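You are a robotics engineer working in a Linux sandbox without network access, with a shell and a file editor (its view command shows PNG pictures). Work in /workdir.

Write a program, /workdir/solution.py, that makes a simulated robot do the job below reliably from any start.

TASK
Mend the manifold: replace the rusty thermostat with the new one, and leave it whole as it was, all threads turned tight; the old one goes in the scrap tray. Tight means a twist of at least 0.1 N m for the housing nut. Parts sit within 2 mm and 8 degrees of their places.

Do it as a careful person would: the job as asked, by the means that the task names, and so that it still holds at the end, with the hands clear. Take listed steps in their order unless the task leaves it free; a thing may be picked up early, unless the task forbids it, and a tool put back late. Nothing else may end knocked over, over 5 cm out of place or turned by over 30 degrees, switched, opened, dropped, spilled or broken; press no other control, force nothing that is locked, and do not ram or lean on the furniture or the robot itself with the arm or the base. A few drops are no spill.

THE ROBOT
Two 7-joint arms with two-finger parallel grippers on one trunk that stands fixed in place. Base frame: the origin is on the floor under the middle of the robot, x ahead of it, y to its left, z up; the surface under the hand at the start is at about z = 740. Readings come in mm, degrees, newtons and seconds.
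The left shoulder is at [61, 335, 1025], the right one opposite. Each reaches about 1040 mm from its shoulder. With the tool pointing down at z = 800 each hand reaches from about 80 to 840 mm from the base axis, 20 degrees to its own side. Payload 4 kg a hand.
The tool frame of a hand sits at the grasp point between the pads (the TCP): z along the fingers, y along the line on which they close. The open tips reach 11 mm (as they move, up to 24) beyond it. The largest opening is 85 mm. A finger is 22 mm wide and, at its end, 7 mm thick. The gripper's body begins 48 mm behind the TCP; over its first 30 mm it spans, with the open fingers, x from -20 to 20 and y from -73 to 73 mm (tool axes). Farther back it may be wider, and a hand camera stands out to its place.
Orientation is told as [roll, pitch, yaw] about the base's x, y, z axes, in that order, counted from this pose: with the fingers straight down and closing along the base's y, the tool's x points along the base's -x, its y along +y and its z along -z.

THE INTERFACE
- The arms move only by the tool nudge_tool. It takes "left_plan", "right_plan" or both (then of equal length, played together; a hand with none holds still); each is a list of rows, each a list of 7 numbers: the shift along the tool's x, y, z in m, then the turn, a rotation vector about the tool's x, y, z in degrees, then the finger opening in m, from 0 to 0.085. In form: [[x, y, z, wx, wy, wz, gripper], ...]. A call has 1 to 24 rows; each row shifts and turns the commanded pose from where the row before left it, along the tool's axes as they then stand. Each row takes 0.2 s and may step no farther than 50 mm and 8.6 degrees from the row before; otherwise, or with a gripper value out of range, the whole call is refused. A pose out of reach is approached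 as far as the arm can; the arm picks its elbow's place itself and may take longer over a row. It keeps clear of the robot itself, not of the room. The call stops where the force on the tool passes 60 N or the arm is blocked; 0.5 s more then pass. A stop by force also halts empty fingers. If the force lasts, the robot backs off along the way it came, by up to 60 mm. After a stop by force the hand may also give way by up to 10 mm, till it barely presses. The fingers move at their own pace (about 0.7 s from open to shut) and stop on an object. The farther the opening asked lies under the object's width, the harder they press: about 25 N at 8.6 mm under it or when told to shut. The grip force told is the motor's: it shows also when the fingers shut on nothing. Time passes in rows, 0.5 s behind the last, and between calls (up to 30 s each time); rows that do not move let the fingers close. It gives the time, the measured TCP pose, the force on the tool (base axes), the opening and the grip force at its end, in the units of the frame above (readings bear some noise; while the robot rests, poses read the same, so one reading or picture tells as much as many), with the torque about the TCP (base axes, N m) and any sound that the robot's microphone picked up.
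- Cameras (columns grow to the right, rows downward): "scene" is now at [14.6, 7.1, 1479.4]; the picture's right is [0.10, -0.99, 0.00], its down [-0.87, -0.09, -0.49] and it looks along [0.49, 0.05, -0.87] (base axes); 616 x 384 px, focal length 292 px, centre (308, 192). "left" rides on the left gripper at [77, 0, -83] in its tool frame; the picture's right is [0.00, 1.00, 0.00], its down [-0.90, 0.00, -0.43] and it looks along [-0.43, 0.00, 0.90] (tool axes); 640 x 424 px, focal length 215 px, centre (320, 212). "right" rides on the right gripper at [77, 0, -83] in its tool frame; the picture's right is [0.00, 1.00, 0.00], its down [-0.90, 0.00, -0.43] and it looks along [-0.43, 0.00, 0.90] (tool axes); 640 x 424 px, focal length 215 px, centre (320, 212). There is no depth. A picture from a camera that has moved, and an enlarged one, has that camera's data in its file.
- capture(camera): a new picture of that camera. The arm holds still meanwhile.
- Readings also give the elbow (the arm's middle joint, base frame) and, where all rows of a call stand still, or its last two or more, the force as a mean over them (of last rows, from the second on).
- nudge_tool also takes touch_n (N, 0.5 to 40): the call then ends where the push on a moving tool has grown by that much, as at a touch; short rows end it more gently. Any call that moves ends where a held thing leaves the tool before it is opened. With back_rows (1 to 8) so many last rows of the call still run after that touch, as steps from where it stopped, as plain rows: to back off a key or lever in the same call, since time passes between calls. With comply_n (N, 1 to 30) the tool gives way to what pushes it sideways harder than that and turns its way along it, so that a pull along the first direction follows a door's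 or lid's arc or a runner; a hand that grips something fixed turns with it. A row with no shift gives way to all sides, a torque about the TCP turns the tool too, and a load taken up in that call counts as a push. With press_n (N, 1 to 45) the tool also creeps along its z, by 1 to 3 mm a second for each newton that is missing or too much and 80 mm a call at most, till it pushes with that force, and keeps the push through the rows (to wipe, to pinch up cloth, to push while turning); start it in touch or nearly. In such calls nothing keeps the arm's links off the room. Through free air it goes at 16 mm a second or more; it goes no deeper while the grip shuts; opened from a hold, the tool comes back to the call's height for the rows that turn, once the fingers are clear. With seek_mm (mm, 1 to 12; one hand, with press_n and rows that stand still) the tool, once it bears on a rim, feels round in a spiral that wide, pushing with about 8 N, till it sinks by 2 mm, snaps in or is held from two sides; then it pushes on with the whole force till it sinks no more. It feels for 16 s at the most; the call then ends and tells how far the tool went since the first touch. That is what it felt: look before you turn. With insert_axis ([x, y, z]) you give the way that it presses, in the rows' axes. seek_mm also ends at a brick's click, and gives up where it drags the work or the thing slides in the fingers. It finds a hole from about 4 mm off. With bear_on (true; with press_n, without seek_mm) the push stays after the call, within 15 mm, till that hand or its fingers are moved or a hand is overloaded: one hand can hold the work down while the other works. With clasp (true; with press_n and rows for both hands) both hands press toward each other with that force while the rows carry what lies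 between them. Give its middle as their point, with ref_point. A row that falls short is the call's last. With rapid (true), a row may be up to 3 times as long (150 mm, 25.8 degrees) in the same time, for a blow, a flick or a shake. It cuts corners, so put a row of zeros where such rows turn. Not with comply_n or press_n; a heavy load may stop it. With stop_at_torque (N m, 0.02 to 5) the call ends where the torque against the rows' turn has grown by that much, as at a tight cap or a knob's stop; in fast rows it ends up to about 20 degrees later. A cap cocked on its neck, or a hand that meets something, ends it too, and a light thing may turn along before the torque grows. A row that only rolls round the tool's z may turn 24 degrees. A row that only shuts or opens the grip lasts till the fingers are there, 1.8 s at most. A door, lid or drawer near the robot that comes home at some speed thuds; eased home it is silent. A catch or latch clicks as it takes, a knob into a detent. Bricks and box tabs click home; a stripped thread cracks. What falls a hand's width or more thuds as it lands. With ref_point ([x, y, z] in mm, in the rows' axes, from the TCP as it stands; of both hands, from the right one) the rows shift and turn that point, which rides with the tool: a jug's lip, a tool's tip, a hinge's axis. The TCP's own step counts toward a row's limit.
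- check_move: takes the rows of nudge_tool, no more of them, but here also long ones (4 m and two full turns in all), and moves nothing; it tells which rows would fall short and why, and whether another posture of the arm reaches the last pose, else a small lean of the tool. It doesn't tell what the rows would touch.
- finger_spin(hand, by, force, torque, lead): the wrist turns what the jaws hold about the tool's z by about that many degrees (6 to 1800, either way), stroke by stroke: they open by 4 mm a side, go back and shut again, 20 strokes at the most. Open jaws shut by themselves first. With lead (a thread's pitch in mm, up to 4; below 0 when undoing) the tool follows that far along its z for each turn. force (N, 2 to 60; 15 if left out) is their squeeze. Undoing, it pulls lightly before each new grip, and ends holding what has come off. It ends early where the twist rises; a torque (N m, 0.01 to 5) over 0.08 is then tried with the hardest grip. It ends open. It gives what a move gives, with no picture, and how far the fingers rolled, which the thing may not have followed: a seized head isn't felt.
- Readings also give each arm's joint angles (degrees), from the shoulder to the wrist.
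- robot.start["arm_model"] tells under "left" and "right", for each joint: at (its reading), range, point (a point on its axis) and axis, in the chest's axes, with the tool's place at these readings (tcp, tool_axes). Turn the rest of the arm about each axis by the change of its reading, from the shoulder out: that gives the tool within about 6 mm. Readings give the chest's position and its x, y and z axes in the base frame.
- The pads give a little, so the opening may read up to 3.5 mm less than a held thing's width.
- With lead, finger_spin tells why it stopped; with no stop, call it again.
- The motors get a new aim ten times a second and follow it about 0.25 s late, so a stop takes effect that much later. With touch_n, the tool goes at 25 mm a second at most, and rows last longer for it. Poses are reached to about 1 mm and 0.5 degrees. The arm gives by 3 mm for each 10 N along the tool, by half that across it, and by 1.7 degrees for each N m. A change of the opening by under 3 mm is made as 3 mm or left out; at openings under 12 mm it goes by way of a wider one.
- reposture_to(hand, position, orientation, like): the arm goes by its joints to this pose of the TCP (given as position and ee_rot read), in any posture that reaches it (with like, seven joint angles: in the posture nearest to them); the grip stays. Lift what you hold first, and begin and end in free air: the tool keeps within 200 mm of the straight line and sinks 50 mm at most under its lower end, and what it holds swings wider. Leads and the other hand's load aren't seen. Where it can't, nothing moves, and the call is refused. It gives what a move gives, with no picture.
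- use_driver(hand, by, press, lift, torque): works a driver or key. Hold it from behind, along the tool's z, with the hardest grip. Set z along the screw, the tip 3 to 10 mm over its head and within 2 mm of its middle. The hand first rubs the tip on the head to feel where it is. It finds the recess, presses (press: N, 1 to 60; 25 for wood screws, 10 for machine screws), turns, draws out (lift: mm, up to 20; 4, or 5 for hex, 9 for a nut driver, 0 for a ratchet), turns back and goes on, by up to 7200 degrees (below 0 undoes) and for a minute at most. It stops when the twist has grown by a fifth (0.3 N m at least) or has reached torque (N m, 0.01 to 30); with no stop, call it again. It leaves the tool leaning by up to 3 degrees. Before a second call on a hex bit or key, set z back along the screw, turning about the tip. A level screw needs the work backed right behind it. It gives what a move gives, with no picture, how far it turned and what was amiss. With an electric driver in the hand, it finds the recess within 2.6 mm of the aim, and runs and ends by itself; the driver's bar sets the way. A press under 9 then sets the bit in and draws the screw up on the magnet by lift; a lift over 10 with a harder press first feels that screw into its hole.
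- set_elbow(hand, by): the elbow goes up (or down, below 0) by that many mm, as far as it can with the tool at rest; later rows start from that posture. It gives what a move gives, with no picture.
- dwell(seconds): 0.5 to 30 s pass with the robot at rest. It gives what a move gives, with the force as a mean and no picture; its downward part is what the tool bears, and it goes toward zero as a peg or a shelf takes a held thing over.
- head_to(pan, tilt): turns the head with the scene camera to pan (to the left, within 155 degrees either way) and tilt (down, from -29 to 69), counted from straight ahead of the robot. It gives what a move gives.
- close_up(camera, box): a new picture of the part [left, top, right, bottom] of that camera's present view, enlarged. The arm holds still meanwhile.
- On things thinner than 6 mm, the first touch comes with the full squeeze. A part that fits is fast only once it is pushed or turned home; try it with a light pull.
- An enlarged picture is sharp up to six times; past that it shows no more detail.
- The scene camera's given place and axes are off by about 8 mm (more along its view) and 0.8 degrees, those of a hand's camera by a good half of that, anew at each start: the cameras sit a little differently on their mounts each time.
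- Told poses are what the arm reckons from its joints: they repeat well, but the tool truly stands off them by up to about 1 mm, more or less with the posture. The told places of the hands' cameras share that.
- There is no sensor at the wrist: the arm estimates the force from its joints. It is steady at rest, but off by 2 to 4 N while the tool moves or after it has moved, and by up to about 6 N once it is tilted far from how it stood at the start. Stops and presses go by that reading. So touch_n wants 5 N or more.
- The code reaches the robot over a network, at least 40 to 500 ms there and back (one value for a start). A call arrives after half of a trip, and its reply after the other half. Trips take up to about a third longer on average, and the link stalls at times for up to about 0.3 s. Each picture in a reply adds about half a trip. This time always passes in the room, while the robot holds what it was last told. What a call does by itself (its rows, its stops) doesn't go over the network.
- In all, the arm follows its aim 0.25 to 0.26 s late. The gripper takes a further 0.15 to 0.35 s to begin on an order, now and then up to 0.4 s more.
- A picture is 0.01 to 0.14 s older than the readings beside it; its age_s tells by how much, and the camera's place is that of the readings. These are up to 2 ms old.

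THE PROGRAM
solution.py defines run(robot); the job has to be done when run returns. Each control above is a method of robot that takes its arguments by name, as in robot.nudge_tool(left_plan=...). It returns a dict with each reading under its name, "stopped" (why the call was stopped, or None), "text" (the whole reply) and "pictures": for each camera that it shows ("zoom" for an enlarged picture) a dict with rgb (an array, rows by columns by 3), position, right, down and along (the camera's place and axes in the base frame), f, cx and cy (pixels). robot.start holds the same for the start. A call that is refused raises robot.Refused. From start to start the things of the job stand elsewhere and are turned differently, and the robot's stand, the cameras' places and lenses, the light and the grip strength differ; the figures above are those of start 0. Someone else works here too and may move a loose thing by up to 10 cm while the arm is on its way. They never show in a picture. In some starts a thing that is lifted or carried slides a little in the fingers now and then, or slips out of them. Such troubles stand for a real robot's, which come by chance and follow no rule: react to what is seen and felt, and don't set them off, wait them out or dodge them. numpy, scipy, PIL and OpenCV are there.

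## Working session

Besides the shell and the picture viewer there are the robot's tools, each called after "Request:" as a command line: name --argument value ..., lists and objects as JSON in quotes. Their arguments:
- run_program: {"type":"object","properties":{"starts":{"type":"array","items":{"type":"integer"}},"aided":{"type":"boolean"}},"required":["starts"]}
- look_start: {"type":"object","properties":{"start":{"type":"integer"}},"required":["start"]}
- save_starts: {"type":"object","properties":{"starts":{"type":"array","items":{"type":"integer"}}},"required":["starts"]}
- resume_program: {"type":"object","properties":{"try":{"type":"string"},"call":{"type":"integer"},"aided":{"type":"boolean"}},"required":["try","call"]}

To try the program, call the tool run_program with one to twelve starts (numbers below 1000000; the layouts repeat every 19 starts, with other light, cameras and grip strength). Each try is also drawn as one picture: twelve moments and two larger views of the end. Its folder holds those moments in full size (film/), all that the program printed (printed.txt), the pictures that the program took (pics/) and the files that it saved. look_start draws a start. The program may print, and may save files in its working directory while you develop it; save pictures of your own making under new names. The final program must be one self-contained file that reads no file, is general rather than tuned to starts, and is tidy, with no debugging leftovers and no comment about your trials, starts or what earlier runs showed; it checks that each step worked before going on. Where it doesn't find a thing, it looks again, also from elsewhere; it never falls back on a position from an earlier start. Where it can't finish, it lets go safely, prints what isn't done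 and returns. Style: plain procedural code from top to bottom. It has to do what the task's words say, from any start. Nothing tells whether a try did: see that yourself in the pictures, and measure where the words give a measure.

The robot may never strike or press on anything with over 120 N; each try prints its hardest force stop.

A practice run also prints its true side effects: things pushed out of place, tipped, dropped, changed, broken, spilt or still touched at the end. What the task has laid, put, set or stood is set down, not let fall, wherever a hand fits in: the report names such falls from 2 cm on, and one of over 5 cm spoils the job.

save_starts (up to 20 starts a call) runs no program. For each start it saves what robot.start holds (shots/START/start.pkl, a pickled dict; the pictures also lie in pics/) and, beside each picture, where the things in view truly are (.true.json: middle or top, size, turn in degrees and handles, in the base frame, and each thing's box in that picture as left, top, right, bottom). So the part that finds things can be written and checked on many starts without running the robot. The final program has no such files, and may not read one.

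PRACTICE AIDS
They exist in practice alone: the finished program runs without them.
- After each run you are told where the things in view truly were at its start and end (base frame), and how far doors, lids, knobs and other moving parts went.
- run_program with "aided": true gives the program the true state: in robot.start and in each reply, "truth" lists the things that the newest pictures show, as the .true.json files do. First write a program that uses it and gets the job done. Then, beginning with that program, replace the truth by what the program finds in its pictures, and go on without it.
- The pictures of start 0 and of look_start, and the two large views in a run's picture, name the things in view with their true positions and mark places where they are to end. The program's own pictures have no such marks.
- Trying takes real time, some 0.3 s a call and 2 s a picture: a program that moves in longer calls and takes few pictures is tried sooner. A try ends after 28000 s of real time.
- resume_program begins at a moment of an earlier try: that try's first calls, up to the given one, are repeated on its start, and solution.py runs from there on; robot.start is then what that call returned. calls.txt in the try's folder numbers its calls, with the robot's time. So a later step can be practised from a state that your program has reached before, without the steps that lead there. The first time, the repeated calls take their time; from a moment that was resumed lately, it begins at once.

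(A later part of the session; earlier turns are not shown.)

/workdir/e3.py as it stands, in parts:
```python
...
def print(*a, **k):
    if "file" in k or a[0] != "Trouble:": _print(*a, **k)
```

```bash
cd /workdir && sed -n 255,412p src/c_job.py
```

```text
    views = [look(hand, middle_of(part, pose), part["frame"])]
    score, seen = steady(part, views, best_first(refine(part["shape"], views, pose, shift, 2) for shift in (0.5, 1, 2.5))[0])
    log(hand, "last look", fit=(score, seen), part=part)  #DEV
    STATE["misses"] += 1
    if score < part["fit"] - 0.1:
        raise Trouble(f"the {part['name']} is no longer where it was")
    place, rotation = place + seen[0] - pose[0], spin(turn_vector(seen[1] @ pose[1].T)[2]) @ rotation
    move(hand, (place - rotation[:, 2] * 30, rotation))
    blocked = move(hand, (place, rotation), step=5, touch=10)
    if not blocked:
        move(hand, *(onto_flange((place, rotation)) if "stud" in grip and tilt_of(seen[1][:, 2]) < 5 else [0]))
    log(hand, "grasp", blocked, tool_pose(hand)[0] - place)  #DEV
    if blocked or not grip["widths"][0] < width(hand) < grip["widths"][1]:
        let_go(hand, opening, 45)
        raise Trouble(f"the jaws missed the {part['name']}")
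    STATE["misses"] = 0
    hold(hand, part, seen)
    move(hand, raised(STATE["aim"][hand], 36), step=6)


def check_load(hand):
    """See how the part sits in the fingers now. Gives the view."""
    load = STATE["load"][hand]
    part, expected = load["part"], load_pose(hand)
    view = look(hand, middle_of(part, expected) - UP * 10, part["frame"] + 5)
    sight = unit(expected[0] - view["at"])
    fits = [refine(part["shape"], [view], raised(expected, -sunk), 1.2, 2.5, 3 * sight) for sunk in (0, 0, 2, 4, 6, 9)]
    score, (place, rotation) = steady(part, [view], best_first(fits)[0])
    # One picture tells little of the distance, and a load slides down rather than sideways.
    farther = (place - expected[0])[:2] @ sight[:2] / (sight[:2] @ sight[:2] + 0.01)
    place = place - sight * np.clip(farther / 2, -0.8, 0.8)
    log(hand, "load", (place - expected[0]) @ tool_pose(hand)[1], farther, turn_vector(rotation @ expected[1].T) @ tool_pose(hand)[1], fit=(score, (place, rotation)), part=part)  #DEV
    if score > 0.35:
        load["pose"] = compose(inverse(tool_pose(hand)), (place, rotation))
    return view


def tool_for(hand, pose):
    """The tool pose that puts the hand's load into this pose."""
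    return compose(pose, inverse(STATE["load"][hand]["pose"]))


def bring_over(hand, place, rotations, height):
    """Carry the load over a place, in the easiest of these rotations. Gives its goal and a view of it."""
    goal = min(((place, rotation) for rotation in rotations), key=lambda pose: strain(hand, tool_for(hand, pose)))
    fly(hand, raised(tool_for(hand, goal), height))
    return goal, check_load(hand)


def lower(hand, goal, entry=0.0):
    """Lower the load to its goal till it touches, straight over the last stretch (entry). Tells how far over it it is."""
    tool = tool_for(hand, goal)
    move(hand, raised(tool, entry + 13))
    if not move(hand, raised(tool, entry + 3), step=3, touch=6):
        lag = (STATE["aim"][hand][0] - tool_pose(hand)[0]) * [1, 1, 0]
        move(hand, raised((tool[0] + lag, tool[1]), entry + 1.5))
        move(hand, raised(STATE["aim"][hand], -entry - 8), step=1.5, touch=6)
    log(hand, "lowered", tool_pose(hand)[0] - tool[0])  #DEV
    return tool_pose(hand)[0][2] - tool[0][2]


def lift_off(hand, why):
    move(hand, raised(STATE["aim"][hand], 25), step=6)
    raise Trouble(why)


def set_down(hand, spot, rotations):
    """Put the load on the table or in the tray and let go."""
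    part = STATE["load"][hand]["part"]
    goal, _ = bring_over(hand, spot + UP * resting_height(part, rotations[0]), rotations, 22)
    if lower(hand, goal) > 4:
        STATE["taken"].append((spot, 30))
        lift_off(hand, f"something is in the way of the {part['name']}")
    let_go(hand, width(hand) + 15)


def park(hand, near=None):
    """Set the load on a free spot near the manifold; a nut on its own side, so that it never passes over the opening."""
    part = STATE["load"][hand]["part"]
    near = stud_at(2.5 * part.get("stud", 0)) if near is None else near
    set_down(hand, free_spot(hand, near, 25 + 1.25 * part["size"], but=part), [STATE["load"][hand]["at rest"]])


def turn_up(hand, part, pose):
    """One step toward standing a lying part up, on a free spot where the hand can lean across its arm, away from the manifold.

    Where the hand has no room, or has to lean to take the part too, it first only lays it ready there.
    """
    flank, tilt, way = part["flank"], tilt_of(pose[1][:, 2]), heading(pose[1])
    spot = free_spot(hand, pose[0], 55, 90, part)
    arm = bearing(spot[:2] - shoulder(hand))
    across = arm + math.copysign(90, wrap(bearing(STATE["seat"][0] - spot) - arm))
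    by = min(tilt, flank["turn"])
    grips = on_flank(part, pose, flank["share"] * by)
    ready = not flank["share"] or (apart(pose[0], spot) < 60 and abs(wrap(way - across)) < 30)
    if not ready or cornered(part, grips):
        by = tilt - flank["lying"] if tilt < 100 else 0
        grips = on_flank(part, pose, 0, (0, 180))
    grasp(hand, part, pose, grips)
    set_down(hand, spot, [spin(across) @ turn([0, -by, 0]) @ spin(-way) @ pose[1]])


def fetch(hand, part, pose):
    """Take a loose part by its top, after getting it out of a corner and standing it up if need be."""
    for _ in range(6):
        if apart(pose[0], STATE["near"].get("tray", pose[0])) < 130:
            find_tray(hand)
        pose = twin_nearest(pose, STATE["seat"][1], part["symmetry"])
        grips = on_top(part, pose) if stands(pose) else on_flank(part, pose, 0, (0, 180))
        if cornered(part, grips):
            grasp(hand, part, pose, pinches(part, pose))
            park(hand)
        elif stands(pose):
            return grasp(hand, part, pose, grips)
        else:
            turn_up(hand, part, pose)
        pose = locate(hand, part)
    raise Trouble(f"the {part['name']} will not stand up")


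# ---------------------------------------------------------------- the nuts

def rise_of(nut):
    return nut[0][2] - SEAT_Z - LUG


def nut_on_stud(hand, seat, x):
    """The pose of the nut on this stud, or None."""
    place, views = stud_at(x) + UP * (LUG + 6), []
    yaw = easy_yaw(hand, place)
    outward = bearing(place - seat[0]) + 180
    for by in sorted((-90, -45, 0, 45, 90), key=lambda by: abs(wrap(outward + by - yaw)))[:2]:
        hover(hand, place, outward + by)
        views.append(look(hand, place, 28))
    score, pose = search(NUT_SHAPE, views, place + np.outer(np.linspace(-8, 8, 11), UP), 2)
    log(hand, "nut on stud", fit=(score, pose), part=NUTS[x])  #DEV
    return pose if score > 0.55 else None


def stroke_middle(hand, seat, place):
    """The yaw round which the jaws can turn a nut by 30 degrees either way without meeting the housing."""
    return min(bearing(seat[1][:, 0]) + np.array([0, 180]), key=lambda yaw: strain(hand, downward(place, yaw)))


def grip_nut(hand, nut, middle, way):
    """Shut the jaws on the flats of a nut on its stud, with room for a stroke this way (1 undoes). Gives their place and yaw."""
    yaw = middle + way * (wrap(way * (bearing(nut[1][:, 0]) - middle) + 6, 60) - 6)
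    tool = downward(nut[0] + UP * (NUT["grip"] - min(rise_of(nut), 0)), yaw)
    fly(hand, raised(tool, 58), 20)
    if move(hand, tool, step=5, touch=10):
        raise Trouble("the jaws met something over the nut")
    move(hand, 0)
    check_nut_grip(hand)
    return tool[0], yaw


def check_nut_grip(hand):
    if not NUT["widths"][0] < width(hand) < NUT["widths"][1]:
```

```bash
cd /workdir && cat src/a_vision.py; cat src/d_dev.py; cat rep.py; cat rs.py
```

```text
"""Replace the rusty thermostat of the water manifold with the new one.

Lengths are in mm and angles in degrees. A pose is a pair (place, rotation matrix) in the base frame.
"""
import itertools
import math

import cv2
import numpy as np
from scipy.optimize import least_squares
from scipy.spatial.transform import Rotation

UP = np.array([0.0, 0.0, 1.0])
TABLE = 740.0
RANDOM = np.random.default_rng(0)


# ---------------------------------------------------------------- geometry

def unit(v):
    v = np.asarray(v, float)
    return v / (np.linalg.norm(v, axis=-1, keepdims=True) + 1e-12)


def turn(vector):
    """Rotation matrix (or matrices) of rotation vectors."""
    return Rotation.from_rotvec(np.array(vector, float), degrees=True).as_matrix()


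def turn_vector(rotation):
    return Rotation.from_matrix(rotation).as_rotvec(degrees=True)


def spin(angle):
    return turn(np.multiply.outer(angle, UP))


def bearing(v):
    return math.degrees(math.atan2(v[1], v[0]))


def wrap(angle, period=360.0):
    return (angle + period / 2) % period - period / 2


def tilt_of(axis):
    return math.degrees(math.acos(np.clip(axis[2], -1, 1)))


def leaning(axis):
    """The smallest rotation that takes the vertical onto this axis."""
    return turn(unit(np.cross(UP, axis) + [1e-9, 0, 0]) * tilt_of(axis))


def heading(rotation):
    """The way in which a lying part's top points; for one on its head, a way in which it can tip."""
    return bearing(rotation[:, 2 if tilt_of(rotation[:, 2]) < 165 else 1])


def apart(a, b):
    return math.hypot(a[0] - b[0], a[1] - b[1])


def at_height(place, z):
    return np.array([place[0], place[1], z])


def compose(a, b):
    return a[0] + a[1] @ b[0], a[1] @ b[1]


def inverse(pose):
    return -pose[0] @ pose[1], pose[1].T


def upright(rotation):
    return leaning(rotation[:, 2]).T @ rotation


def twins(rotation, symmetry):
    """The rotations in which a part that repeats after so many degrees looks the same."""
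    return rotation @ spin(np.arange(0.0, 360, symmetry))


def twin_nearest(pose, rotation, symmetry):
    return pose[0], max(twins(pose[1], symmetry), key=lambda twin: twin[:, 0] @ rotation[:, 0])


# ---------------------------------------------------------------- the parts

def ring(radius, z, x=0.0):
    """Points and tangents of a circular edge."""
    a = np.linspace(0, 2 * np.pi, int(16 + 1.6 * radius), endpoint=False)
    return np.c_[x + radius * np.cos(a), radius * np.sin(a), z + 0 * a, -np.sin(a), np.cos(a), 0 * a]


def outline(corners):
    """Points and tangents of straight edges."""
    rows = []
    for a, b in zip(np.array(corners[:-1], float), np.array(corners[1:], float)):
        n = math.ceil(np.linalg.norm(b - a) / 2)
        rows += [[*(a + (b - a) * (i + 0.5) / n), *unit(b - a)] for i in range(n)]
    return np.array(rows)


def shape(round_edges, other_edges, solids):
    """Edges round the part's z axis, its other edges, and the cylinders (radius, from z, to z, at x) that hide what lies behind them."""
    return {"round": np.vstack(round_edges), "edges": np.vstack(round_edges + other_edges), "solids": np.array(solids, float)}


STUDS = (-47.0, 47.0)
BRIDGE = [(-20.5, 7.6), (-14.8, 20.3), (-12, 23.2), (-8, 24.7), (8, 24.7), (12, 23.2), (14.8, 20.3), (20.5, 7.6)]
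HEXAGON = [(7.5 * math.cos(k * math.pi / 3), 7.5 * math.sin(k * math.pi / 3)) for k in range(7)]

THERMOSTAT_SHAPE = shape(
    [ring(27, 0), ring(27, 2.5), ring(17, 2.5), ring(15, 6), ring(13, -21), ring(13, -23), ring(7, -23), ring(6, -28)],
    [outline([(x, y, z) for x, z in BRIDGE]) for y in (-1, 1)],
    [(27, 0, 2.5, 0), (15, 2.5, 6, 0), (3.5, 6, 20, 0), (12, -14, -7, 0), (13, -23, -21, 0), (7, -27, -23, 0)])
HOUSING_SHAPE = shape(
    [ring(13, 66), ring(16.5, 66), ring(16.4, 34), ring(28.5, 22), ring(35, 0)],
    [ring(12.5, 10, x) for x in STUDS] + [ring(5.6, 10, x) for x in STUDS],
    [(16.4, 34, 66, 0), (17.5, 63, 64, 0), (22, 22, 28, 0), (28.5, 10, 22, 0), (35, 0, 10, 0)]
    + [(r, 0, 10, x * share) for x in STUDS for r, share in ((12.5, 1), (20, 0.6))])
SEAT_SHAPE = shape(
    [ring(36, 0), ring(28.6, 0)],
    [ring(12.5, 0, x) for x in STUDS] + [ring(3, 19.2, x) for x in STUDS],
    [(4, 0, 18, x) for x in STUDS])
STUD_SHAPE = shape(
    [ring(3, 19.2), ring(5.6, 10), ring(12.5, 10)],
    [ring(4, 18.2)],
    [(4, 10, 18.2, 0)])
NUT_SHAPE = shape(
    [ring(4.3, 11), ring(4.3, 0), ring(8.5, 0), ring(8.5, 2)],
    [outline([(x, y, 11) for x, y in HEXAGON])] + [outline([(x, y, 2), (x, y, 11)]) for x, y in HEXAGON[:6]],
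    [(6.7, 0, 11, 0), (8.5, 0, 2, 0)])


# ---------------------------------------------------------------- pictures

def view_of(picture, error=np.zeros(6)):
    """A picture with its camera's pose, corrected by the error of its mount (shift and turn in its own axes)."""
    u, _, vt = np.linalg.svd(np.stack([picture["right"], picture["down"], picture["along"]], 1))
    axes = u @ vt
    return {"rgb": np.asarray(picture["rgb"], np.uint8), "f": picture["f"],
            "centre": np.array([picture["cx"], picture["cy"]]) - 0.5,
            "at": picture["position"] + axes @ error[:3], "axes": axes @ turn(error[3:])}


def project(view, points):
    d = (points - view["at"]) @ view["axes"]
    return d[..., :2] / np.maximum(d[..., 2:], 1.0) * view["f"] + view["centre"]


# ---------------------------------------------------------------- finding things by their colour

CELL = 3.0
GRID = np.stack(np.meshgrid(np.arange(150, 810, CELL), np.arange(-630, 630, CELL), indexing="ij"), -1)


def colours(view, z):
    """Redness, blueness and lightness of the grid's cells at height z, against the table's wood, and which are in sight."""
    points = np.dstack([GRID, np.full(GRID.shape[:2], z)])
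    pixels = project(view, points).astype("f4")
    rows, columns = view["rgb"].shape[:2]
    seen = ((pixels > 1) & (pixels < [columns - 2, rows - 2])).all(2) & ((points - view["at"]) @ view["axes"][:, 2] > 1)
    seen &= pixels[..., 1] < view.get("fingers", rows)
    r, g, b = np.log(cv2.remap(view["rgb"], pixels, None, cv2.INTER_LINEAR) + 8.0).transpose(2, 0, 1)
    tones = np.stack([r - g, b - g, g])
    warm = seen & (r - b > 0.15) & (r - g < 0.45)
    tones -= np.median(tones[:, warm], axis=1)[:, None, None] if warm.any() else 0
    bleached_wood = (r > math.log(256)) & (g - b > 0.05) & (g - b < 0.45)
    return tones * ~bleached_wood, seen


def is_wood(red, blue, light):
    return (np.abs(red) < 0.12) & (np.abs(blue) < 0.16) & (light > -0.65)


def is_dark_green(red, blue, light):
    return (red < -0.06) & (blue > 0.05) & (light < -0.3)


def is_red(red, blue, light):
    return (red > 0.45) & (blue > -0.05)


def is_steel(red, blue, light):
    return ((blue > 0.13) | (light < -0.5)) & (red < 0.1) & (blue > -0.05)


def is_white(red, blue, light):
    return (blue > 0.13) & (light > -0.2)


def is_brass(red, blue, light):
    return (blue < -0.22) & (red < 0.25)


def is_brown(red, blue, light):
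    return (red > 0.12) & (red < 0.5) & (light < -0.4)


def looks_rusty(view, place):
    """Whether a close view shows rust round this place."""
    u, v = project(view, place).astype(int)
    n = int(12 * view["f"] / np.linalg.norm(view["at"] - place))
    patch = np.log(view["rgb"][max(v - n, 0):max(v + n, 0), max(u - n, 0):max(u + n, 0)] + 8.0)
    return patch.size > 0 and np.median(patch[..., 0] - patch[..., 1]) > 0.22


def brass_near(view, place, but):
    """The brass patch of a close view that is nearest to a place, leaving out the convex things with these corners.

    Gives a point on the line of sight to it and the view without its other edges, or None.
    """
    r, g, b = np.log(cv2.GaussianBlur(view["rgb"], (0, 0), 1.5) + 8.0).transpose(2, 0, 1)
    mask = cv2.dilate(((g - b > 0.5) & (g - b > 1.8 * (r - g))).astype("u1"), np.ones((9, 9), "u1"))
    for corners in but:
        cv2.fillConvexPoly(mask, cv2.convexHull(project(view, corners).astype("i4")), 0)
    count, labels, sizes, middles = cv2.connectedComponentsWithStats(mask)
    distance = np.linalg.norm(place - view["at"])
    large = [k for k in range(1, count) if sizes[k, cv2.CC_STAT_AREA] * (distance / view["f"]) ** 2 > 70]
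    if not large:
        return None
    k = min(large, key=lambda k: np.linalg.norm(middles[k] - project(view, place)))
    sight = unit(view["axes"] @ [*(middles[k] - view["centre"]), view["f"]])
    return view["at"] + sight * distance, dict(view, mask=labels == k)


def share_of(views, colour, z):
    """For each cell, the share of the views that show it in this colour."""
    hits = count = 0
    for view in views:
        tones, seen = colours(view, z)
        hits, count = hits + (colour(*tones) & seen), count + seen
    return (hits / np.maximum(count, 1)).astype("f4")


def mean_within(image, radius):
    n = int(radius / CELL)
    disc = (np.hypot(*np.ogrid[-n:n + 1, -n:n + 1]) <= radius / CELL).astype("f4")
    return cv2.filter2D(image, -1, disc / disc.sum(), borderType=cv2.BORDER_CONSTANT)


def distance_to(mask):
    return cv2.distanceTransform(np.pad(~mask, 1).astype("u1"), cv2.DIST_L2, 5)[1:-1, 1:-1] * CELL


def read_off(image, places):
    """The values of an image of the grid at these places (rows by columns by x, y)."""
    cells = ((places - GRID[0, 0]) / CELL).astype("f4")
    return cv2.remap(image.astype("f4"), cells[..., 1], cells[..., 0], cv2.INTER_NEAREST)


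def peaks(score, share, z, radius, most):
    """Middles of the shares round the highest scores, the highest first."""
    found = []
    while len(found) < most and score.max() > 0.005:
        middle = GRID.reshape(-1, 2)[score.argmax()]
        score = score * (np.linalg.norm(GRID - middle, axis=2) >= 2 * radius + 10)
        for _ in range(3):
            weight = (share * (np.linalg.norm(GRID - middle, axis=2) < 1.6 * radius))[..., None]
            middle = (GRID * weight).sum((0, 1)) / weight.sum()
        found.append(at_height(middle, z))
    return found


def patches(views, colour, z, radius, most=4, grounds=(is_wood,)):
    """Middles of the patches of this colour and about this radius that lie on such ground, the likeliest first."""
    share = share_of(views, colour, z)
    ground = sum(share_of(views, each, z) for each in grounds)
    inner, outer = radius + 20, radius + 55
    around = (mean_within(ground, outer) * outer ** 2 - mean_within(ground, inner) * inner ** 2) / (outer ** 2 - inner ** 2)
    return peaks(mean_within(share, radius) * around ** 3, share, z, radius, most)


def changes(before, after, z, radius):
    """Middles of the patches of about this radius in which two views from one camera differ, the likeliest first."""
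    (old, seen), (new, _) = colours(before, z), colours(after, z)
    share = (seen & (np.linalg.norm(cv2.blur((new - old).transpose(1, 2, 0), (2, 2)) * [2, 2, 1], axis=2) > 0.3)).astype("f4")
    return peaks(mean_within(share, radius) - mean_within(share, 3 * radius) - 0.1, share, z, radius, 4)


# ---------------------------------------------------------------- finding poses by edges

BINS = 12
EVERY_WAY = np.array([[math.sqrt(1 - z * z) * math.cos(2.4 * k), math.sqrt(1 - z * z) * math.sin(2.4 * k), z]
                      for k, z in enumerate(np.linspace(1, -1, 220))])


def edge_distances(view):
    """For each direction, every pixel's distance to the nearest edge that runs that way."""
    if "edges" not in view:
        image = cv2.GaussianBlur(np.sqrt(view["rgb"].astype("f4") + 6), (0, 0), 1.3)
        gx, gy = cv2.Sobel(image, cv2.CV_32F, 1, 0), cv2.Sobel(image, cv2.CV_32F, 0, 1)
        gain = 100 / max(0.12, float(np.median(np.hypot(gx, gy).max(2))))
        edge = cv2.Canny(*[(g * gain).clip(-2e4, 2e4).astype("i2") for g in (gx, gy)], 220, 400, L2gradient=True) > 0
        edge &= view.get("mask", True)
        across = np.arctan2(2 * (gx * gy).sum(2), (gx * gx - gy * gy).sum(2)) / 2
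        way = (across / np.pi + 0.5) * BINS
        maps = np.stack([cv2.distanceTransform((~edge | (np.abs(wrap(way - k, BINS)) > 1.3)).astype("u1"), cv2.DIST_L2, 5)
                         for k in range(BINS)]).clip(0, 1e3)
        maps[:, [0, -1]] = maps[:, :, [0, -1]] = 1e3
        view["edges"] = maps
    return view["edges"]


def seen_edges(model, eye):
    """The model's edge points that are not hidden from an eye at this place in its frame."""
    radius, bottom, top, middle = model["solids"].T
    x, y, z = model["edges"].T[:3, :, None]
    dx, dy, dz = unit(eye - model["edges"][:, :3]).T[..., None]
    ends = (bottom + 0.05 - z) / (dz + 1e-9), (top - 0.05 - z) / (dz + 1e-9)
    enter, leave = np.maximum(np.minimum(*ends), 0), np.maximum(*ends)
    nearest = np.clip(((middle - x) * dx - y * dy) / (dx * dx + dy * dy + 1e-9), enter, leave)
    return model["edges"][~((enter < leave) & (np.hypot(x - middle + nearest * dx, y + nearest * dy) < radius - 0.05)).any(1)]


def match(model, views, places, rotations, blur):
    """How well the model's edges lie on the pictures' edges (0 to 1), for each of many similar poses."""
    total = 0
    for view in views:
        maps = edge_distances(view)
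        edges = seen_edges(model, (view["at"] - places.mean(0)) @ rotations[0]).astype("f4")
        to_camera = (rotations.transpose(0, 2, 1) @ view["axes"]).astype("f4")
        point = edges[:, :3] @ to_camera + ((places - view["at"]) @ view["axes"]).astype("f4")[:, None]
        along = edges[:, 3:] @ to_camera
        depth = np.maximum(point[..., 2], 1)
        x, y = point[..., 0] / depth, point[..., 1] / depth
        way = np.arctan2(along[..., 1] - y * along[..., 2], along[..., 0] - x * along[..., 2])
        k = np.rint(way * (BINS / np.pi)).astype(int) % BINS
        u = np.rint(x * view["f"] + view["centre"][0]).astype(int).clip(0, maps.shape[2] - 1)
        v = np.rint(y * view["f"] + view["centre"][1]).astype(int).clip(0, maps.shape[1] - 1)
        off = maps[k, v, u] / np.maximum(blur * view["f"] / depth, 1.2)
        total = total + (1 / (1 + off * off)).mean(1)
    return total / len(views)


def best_first(fits):
    return sorted(fits, key=lambda fit: -fit[0])


def refine(model, views, pose, shift, twist, line=np.zeros(3), rounds=14):
    """Shrinking random search round a pose, with this spread along and about the model's axes and along a line.

    Gives (score, pose).
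    """
    place, rotation = pose
    spread = np.r_[np.ones(3) * shift, np.ones(3) * twist, 1]
    for size in np.geomspace(1, 0.06 / spread[:3].max(), rounds):
        step = RANDOM.normal(size=(160, 7)) * spread * size * (RANDOM.random((160, 7)) < 0.6)
        step[0] = 0
        shifts = step[:, :3] @ rotation.T + step[:, 6:] * line
        score = match(model, views, place + shifts, rotation @ turn(step[:, 3:6]), max(0.25, 0.6 * spread[:3].max() * size))
        best = np.argsort(-score)[:4]
        place, rotation = place + shifts[best].mean(0), rotation @ turn(step[best, 3:6].mean(0))
    return float(match(model, views, place[None], rotation[None], 0.3)[0]), (place, rotation)


def search(model, views, middles, reach, axes=(UP,), lean=0.0, middle=0.0):
    """The best pose with the model's middle within a level reach of a row of places, and its z axis within about lean of one of these axes."""
    step = 0.6 + np.hypot(*model["round"][:, :2].T).max() / 8
    steps = np.arange(-int(reach / step), int(reach / step) + 1) * step
    places = (np.stack(np.meshgrid(steps, steps, 0), -1) + middles).reshape(-1, 3)
    line = (middles[-1] - middles[0]) / len(middles)
    body = dict(model, edges=model["round"][::2])
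    seeds = []
    for axis in axes:
        score = match(body, views, places - axis * middle, leaning(axis)[None], 0.7 * step)
        seeds += [(score[i], (places[i] - axis * middle, leaning(axis))) for i in np.argsort(-score)[:max(2, 24 // len(axes))]]
    shift = np.array([1, 1, len(middles) > 1]) * step / 2
    seeds = [refine(body, views, pose, shift, [lean, lean, 0], line, 8) for _, pose in best_first(seeds)[:40]]
    fits = []
    for _, (place, rotation) in best_first(seeds)[:8]:
        rolls = rotation @ spin(np.arange(0, 180, 3.0))
        score = [match(model, views, place[None], roll[None], 0.3 * step)[0] for roll in rolls]
        fits.append(refine(model, views, (place, rolls[np.argmax(score)]), shift / 2, [lean / 3, lean / 3, 2], line / 2))
    return best_first(fits)[0]


def along_sight(view, place, heights):
    """The points at these heights on the line of sight to a place."""
    sight = place - view["at"]
    return place + np.outer(heights - place[2], sight / sight[2])


def mount_error(pictures, error, pose):
    """The camera's error and the upright housing's pose that agree best with pictures of it from several sides."""
    for _ in range(2):
        marks = []
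        for picture in pictures:
            view = view_of(picture, error)
            _, (place, rotation) = best_first(refine(HOUSING_SHAPE, [view], pose, shift, 1.0) for shift in (0.5, 2, 4, 6))[0]
            points = seen_edges(HOUSING_SHAPE, (view["at"] - place) @ rotation)[::4, :3]
            marks.append((picture, points, project(view, place + points @ rotation.T)))

        def misfit(x):
            place, rotation = at_height(x[6:8], pose[0][2]), spin(x[8])
            return np.concatenate([(project(view_of(picture, x[:6]), place + points @ rotation.T) - pixels).ravel()
                                   for picture, points, pixels in marks] + [x[:3] / 4, x[3:6] * 2])

        x = least_squares(misfit, np.r_[error, pose[0][:2], bearing(pose[1][:, 0])], loss="soft_l1").x
        error, pose = x[:6], (at_height(x[6:8], pose[0][2]), spin(x[8]))
    return error, pose


np.set_printoptions(precision=2, suppress=True, linewidth=250)
LOG = open("log.txt", "w")
def log(hand, *what, fit=None, part=None):
    r = STATE["reading"]; extra = ""
    if fit:
        p, R = fit[1]
        extra = "score %.2f at %s tilt %.1f yaw %.1f" % (fit[0], p, tilt_of(R[:, 2]), bearing(R[:, 0]))
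        kind = part and ("nut" if "nut" in part["name"] else part["name"])
        name = part and {"nut": "housing nut", "housing": "thermostat housing", "new thermostat": "thermostat"}.get(kind, kind)
        ts = [t for t in r.get("truth", []) if t["name"] == name and "centre" in t]
        if ts:
            c = p + R[:, 2] * {"nut": 5.5, "housing": 33}.get(kind, -4)
            t = min(ts, key=lambda t: np.linalg.norm(t["centre"] - c))
            extra += " | off %s tilt %s dyaw %.0f" % (c - t["centre"], t["tilt"], wrap(bearing(R[:, 0]) - t["yaw"] - (30 if kind == "nut" else 0), part["symmetry"]))
    print("%6.1f %s" % (r["clock"], hand[0]), *[np.round(w, 2) if isinstance(w, (float, np.floating)) else w for w in what], extra, "| w", r[hand + "_width"], "g", r[hand + "_grip_force"], "J", [round(j) for j in r[hand + "_joint angles"]], flush=True, file=LOG)


def rejoin(robot, errors):
    robot.start["pictures"] = {c: robot.capture(camera=c)["pictures"][c] for c in ("scene", "left", "right")}
    robot.start.update({k: v for k, v in robot.dwell(seconds=0.5).items() if k != "pictures"})
    begin(robot)
    for hand, e in errors.items():
        STATE["error"][hand] = np.array(e)
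import sys,glob,re
run=sys.argv[1]; keys=sys.argv[2] if len(sys.argv)>2 else 'DROP|TROUBLE|NOTE'
for d in sorted(glob.glob(f'runs/{run}_start*'),key=lambda d:int(d.split('start')[1])):
    if len(sys.argv)>3 and d.split('start')[1] not in sys.argv[3:]: continue
    print('==',d)
    for l in open(d+'/log.txt'):
        if re.search(keys,l) and 'dropped for the test' not in l: print(l.split('| w')[0].rstrip()[:170])
"""rs.py RUN TIME [last step offset]: writes x2.py, which goes on with the job from that moment (hands empty)."""
import sys,re
run,T=sys.argv[1],float(sys.argv[2]); more=int(sys.argv[3]) if len(sys.argv)>3 else 99
err={};near={};step=-1;seat=None
for l in open(f'runs/{run}/log.txt'):
    m=re.match(r'\s*([\d.]+) ([lr]) (.*)',l)
    if not m or float(m[1])>T: continue
    h={'l':'left','r':'right'}[m[2]]; r=m[3]; f=lambda s:[float(x) for x in s.split()]
    if r.startswith('STEP'): step+=1
    if r.startswith('calibrated'):
        err[h]=f(re.search(r'\[(.*?)\]',r)[1]); seat=f(re.search(r'at \[(.*?)\]',r)[1])
    if r.startswith('stub'): yaw=float(re.search(r'\]\] (\S+)',r)[1])
    k=re.match(r'recognise 2 (.*?) [\d.]+ score ([\d.]+) at \[(.*?)\]',r)
    if k and float(k[2])>0.5:
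        p=f(k[3]); p[2]+={'housing':30}.get(k[1],5 if 'nut' in k[1] else 0); near[k[1]]=p
    k=re.match(r'tray \[(.*?)\]',r)
    if k: near['tray']=f(k[1])+[744]
for a in sys.argv[4:]:
    n,p=a.split('='); near[n]=[float(x) for x in p.split(',')]
call=max(int(l.split()[0]) for l in open(f'runs/{run}/calls.txt') if float(l.split()[1])<=T+0.05)
open('x2.py','w').write(f'''

def run(robot):
    rejoin(robot, {err})
    STATE["seat"] = np.array({seat}), spin({yaw})
    STATE["near"].update({{k: np.array(v) for k, v in {near}.items()}})
    STATE["taken"] = []
    for hand in SIDE:
        STATE["jaws"][hand] = 0 if width(hand) < 2 else min(width(hand), 85)
        back_off(hand)
    for what, hand, step, arguments in STEPS[{step}:{step+1+more}]:
        log(hand, "STEP", what)
        STATE.update(working=None, overviews=[])
        if not work(hand, step, arguments):
            return print("Not done:", what)
    print("Done")
    for hand in ("right", "left"):
        work(hand, withdraw, ())
''')
print('call',call,'step',step,near)
```

```bash
cd /workdir && cp -r src src_v5 && cat > final.sh <<'EOF'
#!/bin/bash
cd /workdir && cat src/a_vision.py src/b_motion.py src/c_job.py | grep -v '#DEV$' > solution.py && python3 -c "import solution"
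EOF
chmod +x final.sh && ./final.sh && wc -l solution.py && grep -n "log(\|trace\|truth\|open(\|DEV" solution.py; python3 -m pyflakes solution.py 2>&1 | head; awk '{ if (length($0) > 140) print FILENAME": "FNR": "length($0) }' solution.py; python3 - <<'EOF'
import ast,re
src=open('/workdir/solution.py').read()
t=ast.parse(src)
names=[n.name for n in t.body if isinstance(n,(ast.FunctionDef,ast.ClassDef))]+[x.id for n in t.body if isinstance(n,ast.Assign) for x in n.targets if isinstance(x,ast.Name)]
for n in names:
    if len(re.findall(r'\b'+n+r'\b',src))<2: print('unused',n)
# unused locals / args
for f in ast.walk(t):
    if isinstance(f,ast.FunctionDef):
        st={x.id for x in ast.walk(f) if isinstance(x,ast.Name) and isinstance(x.ctx,ast.Store)}|{a.arg for a in f.args.args}
        ld={x.id for x in ast.walk(f) if isinstance(x,ast.Name) and isinstance(x.ctx,ast.Load)}
        u=st-ld-{'_'}
        if u: print(f.name,u)
EOF
```

```text
1364 solution.py
167:    r, g, b = np.log(cv2.remap(view["rgb"], pixels, None, cv2.INTER_LINEAR) + 8.0).transpose(2, 0, 1)
171:    bleached_wood = (r > math.log(256)) & (g - b > 0.05) & (g - b < 0.45)
207:    patch = np.log(view["rgb"][max(v - n, 0):max(v + n, 0), max(u - n, 0):max(u + n, 0)] + 8.0)
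216:    r, g, b = np.log(cv2.GaussianBlur(view["rgb"], (0, 0), 1.5) + 8.0).transpose(2, 0, 1)
python3.13: No module named pyflakes
solution.py: 361: 143
solution.py: 680: 144
solution.py: 681: 146
solution.py: 687: 143
unused run
is_red {'light'}
is_white {'red'}
is_brass {'light'}
is_brown {'blue'}
run {'what'}
```

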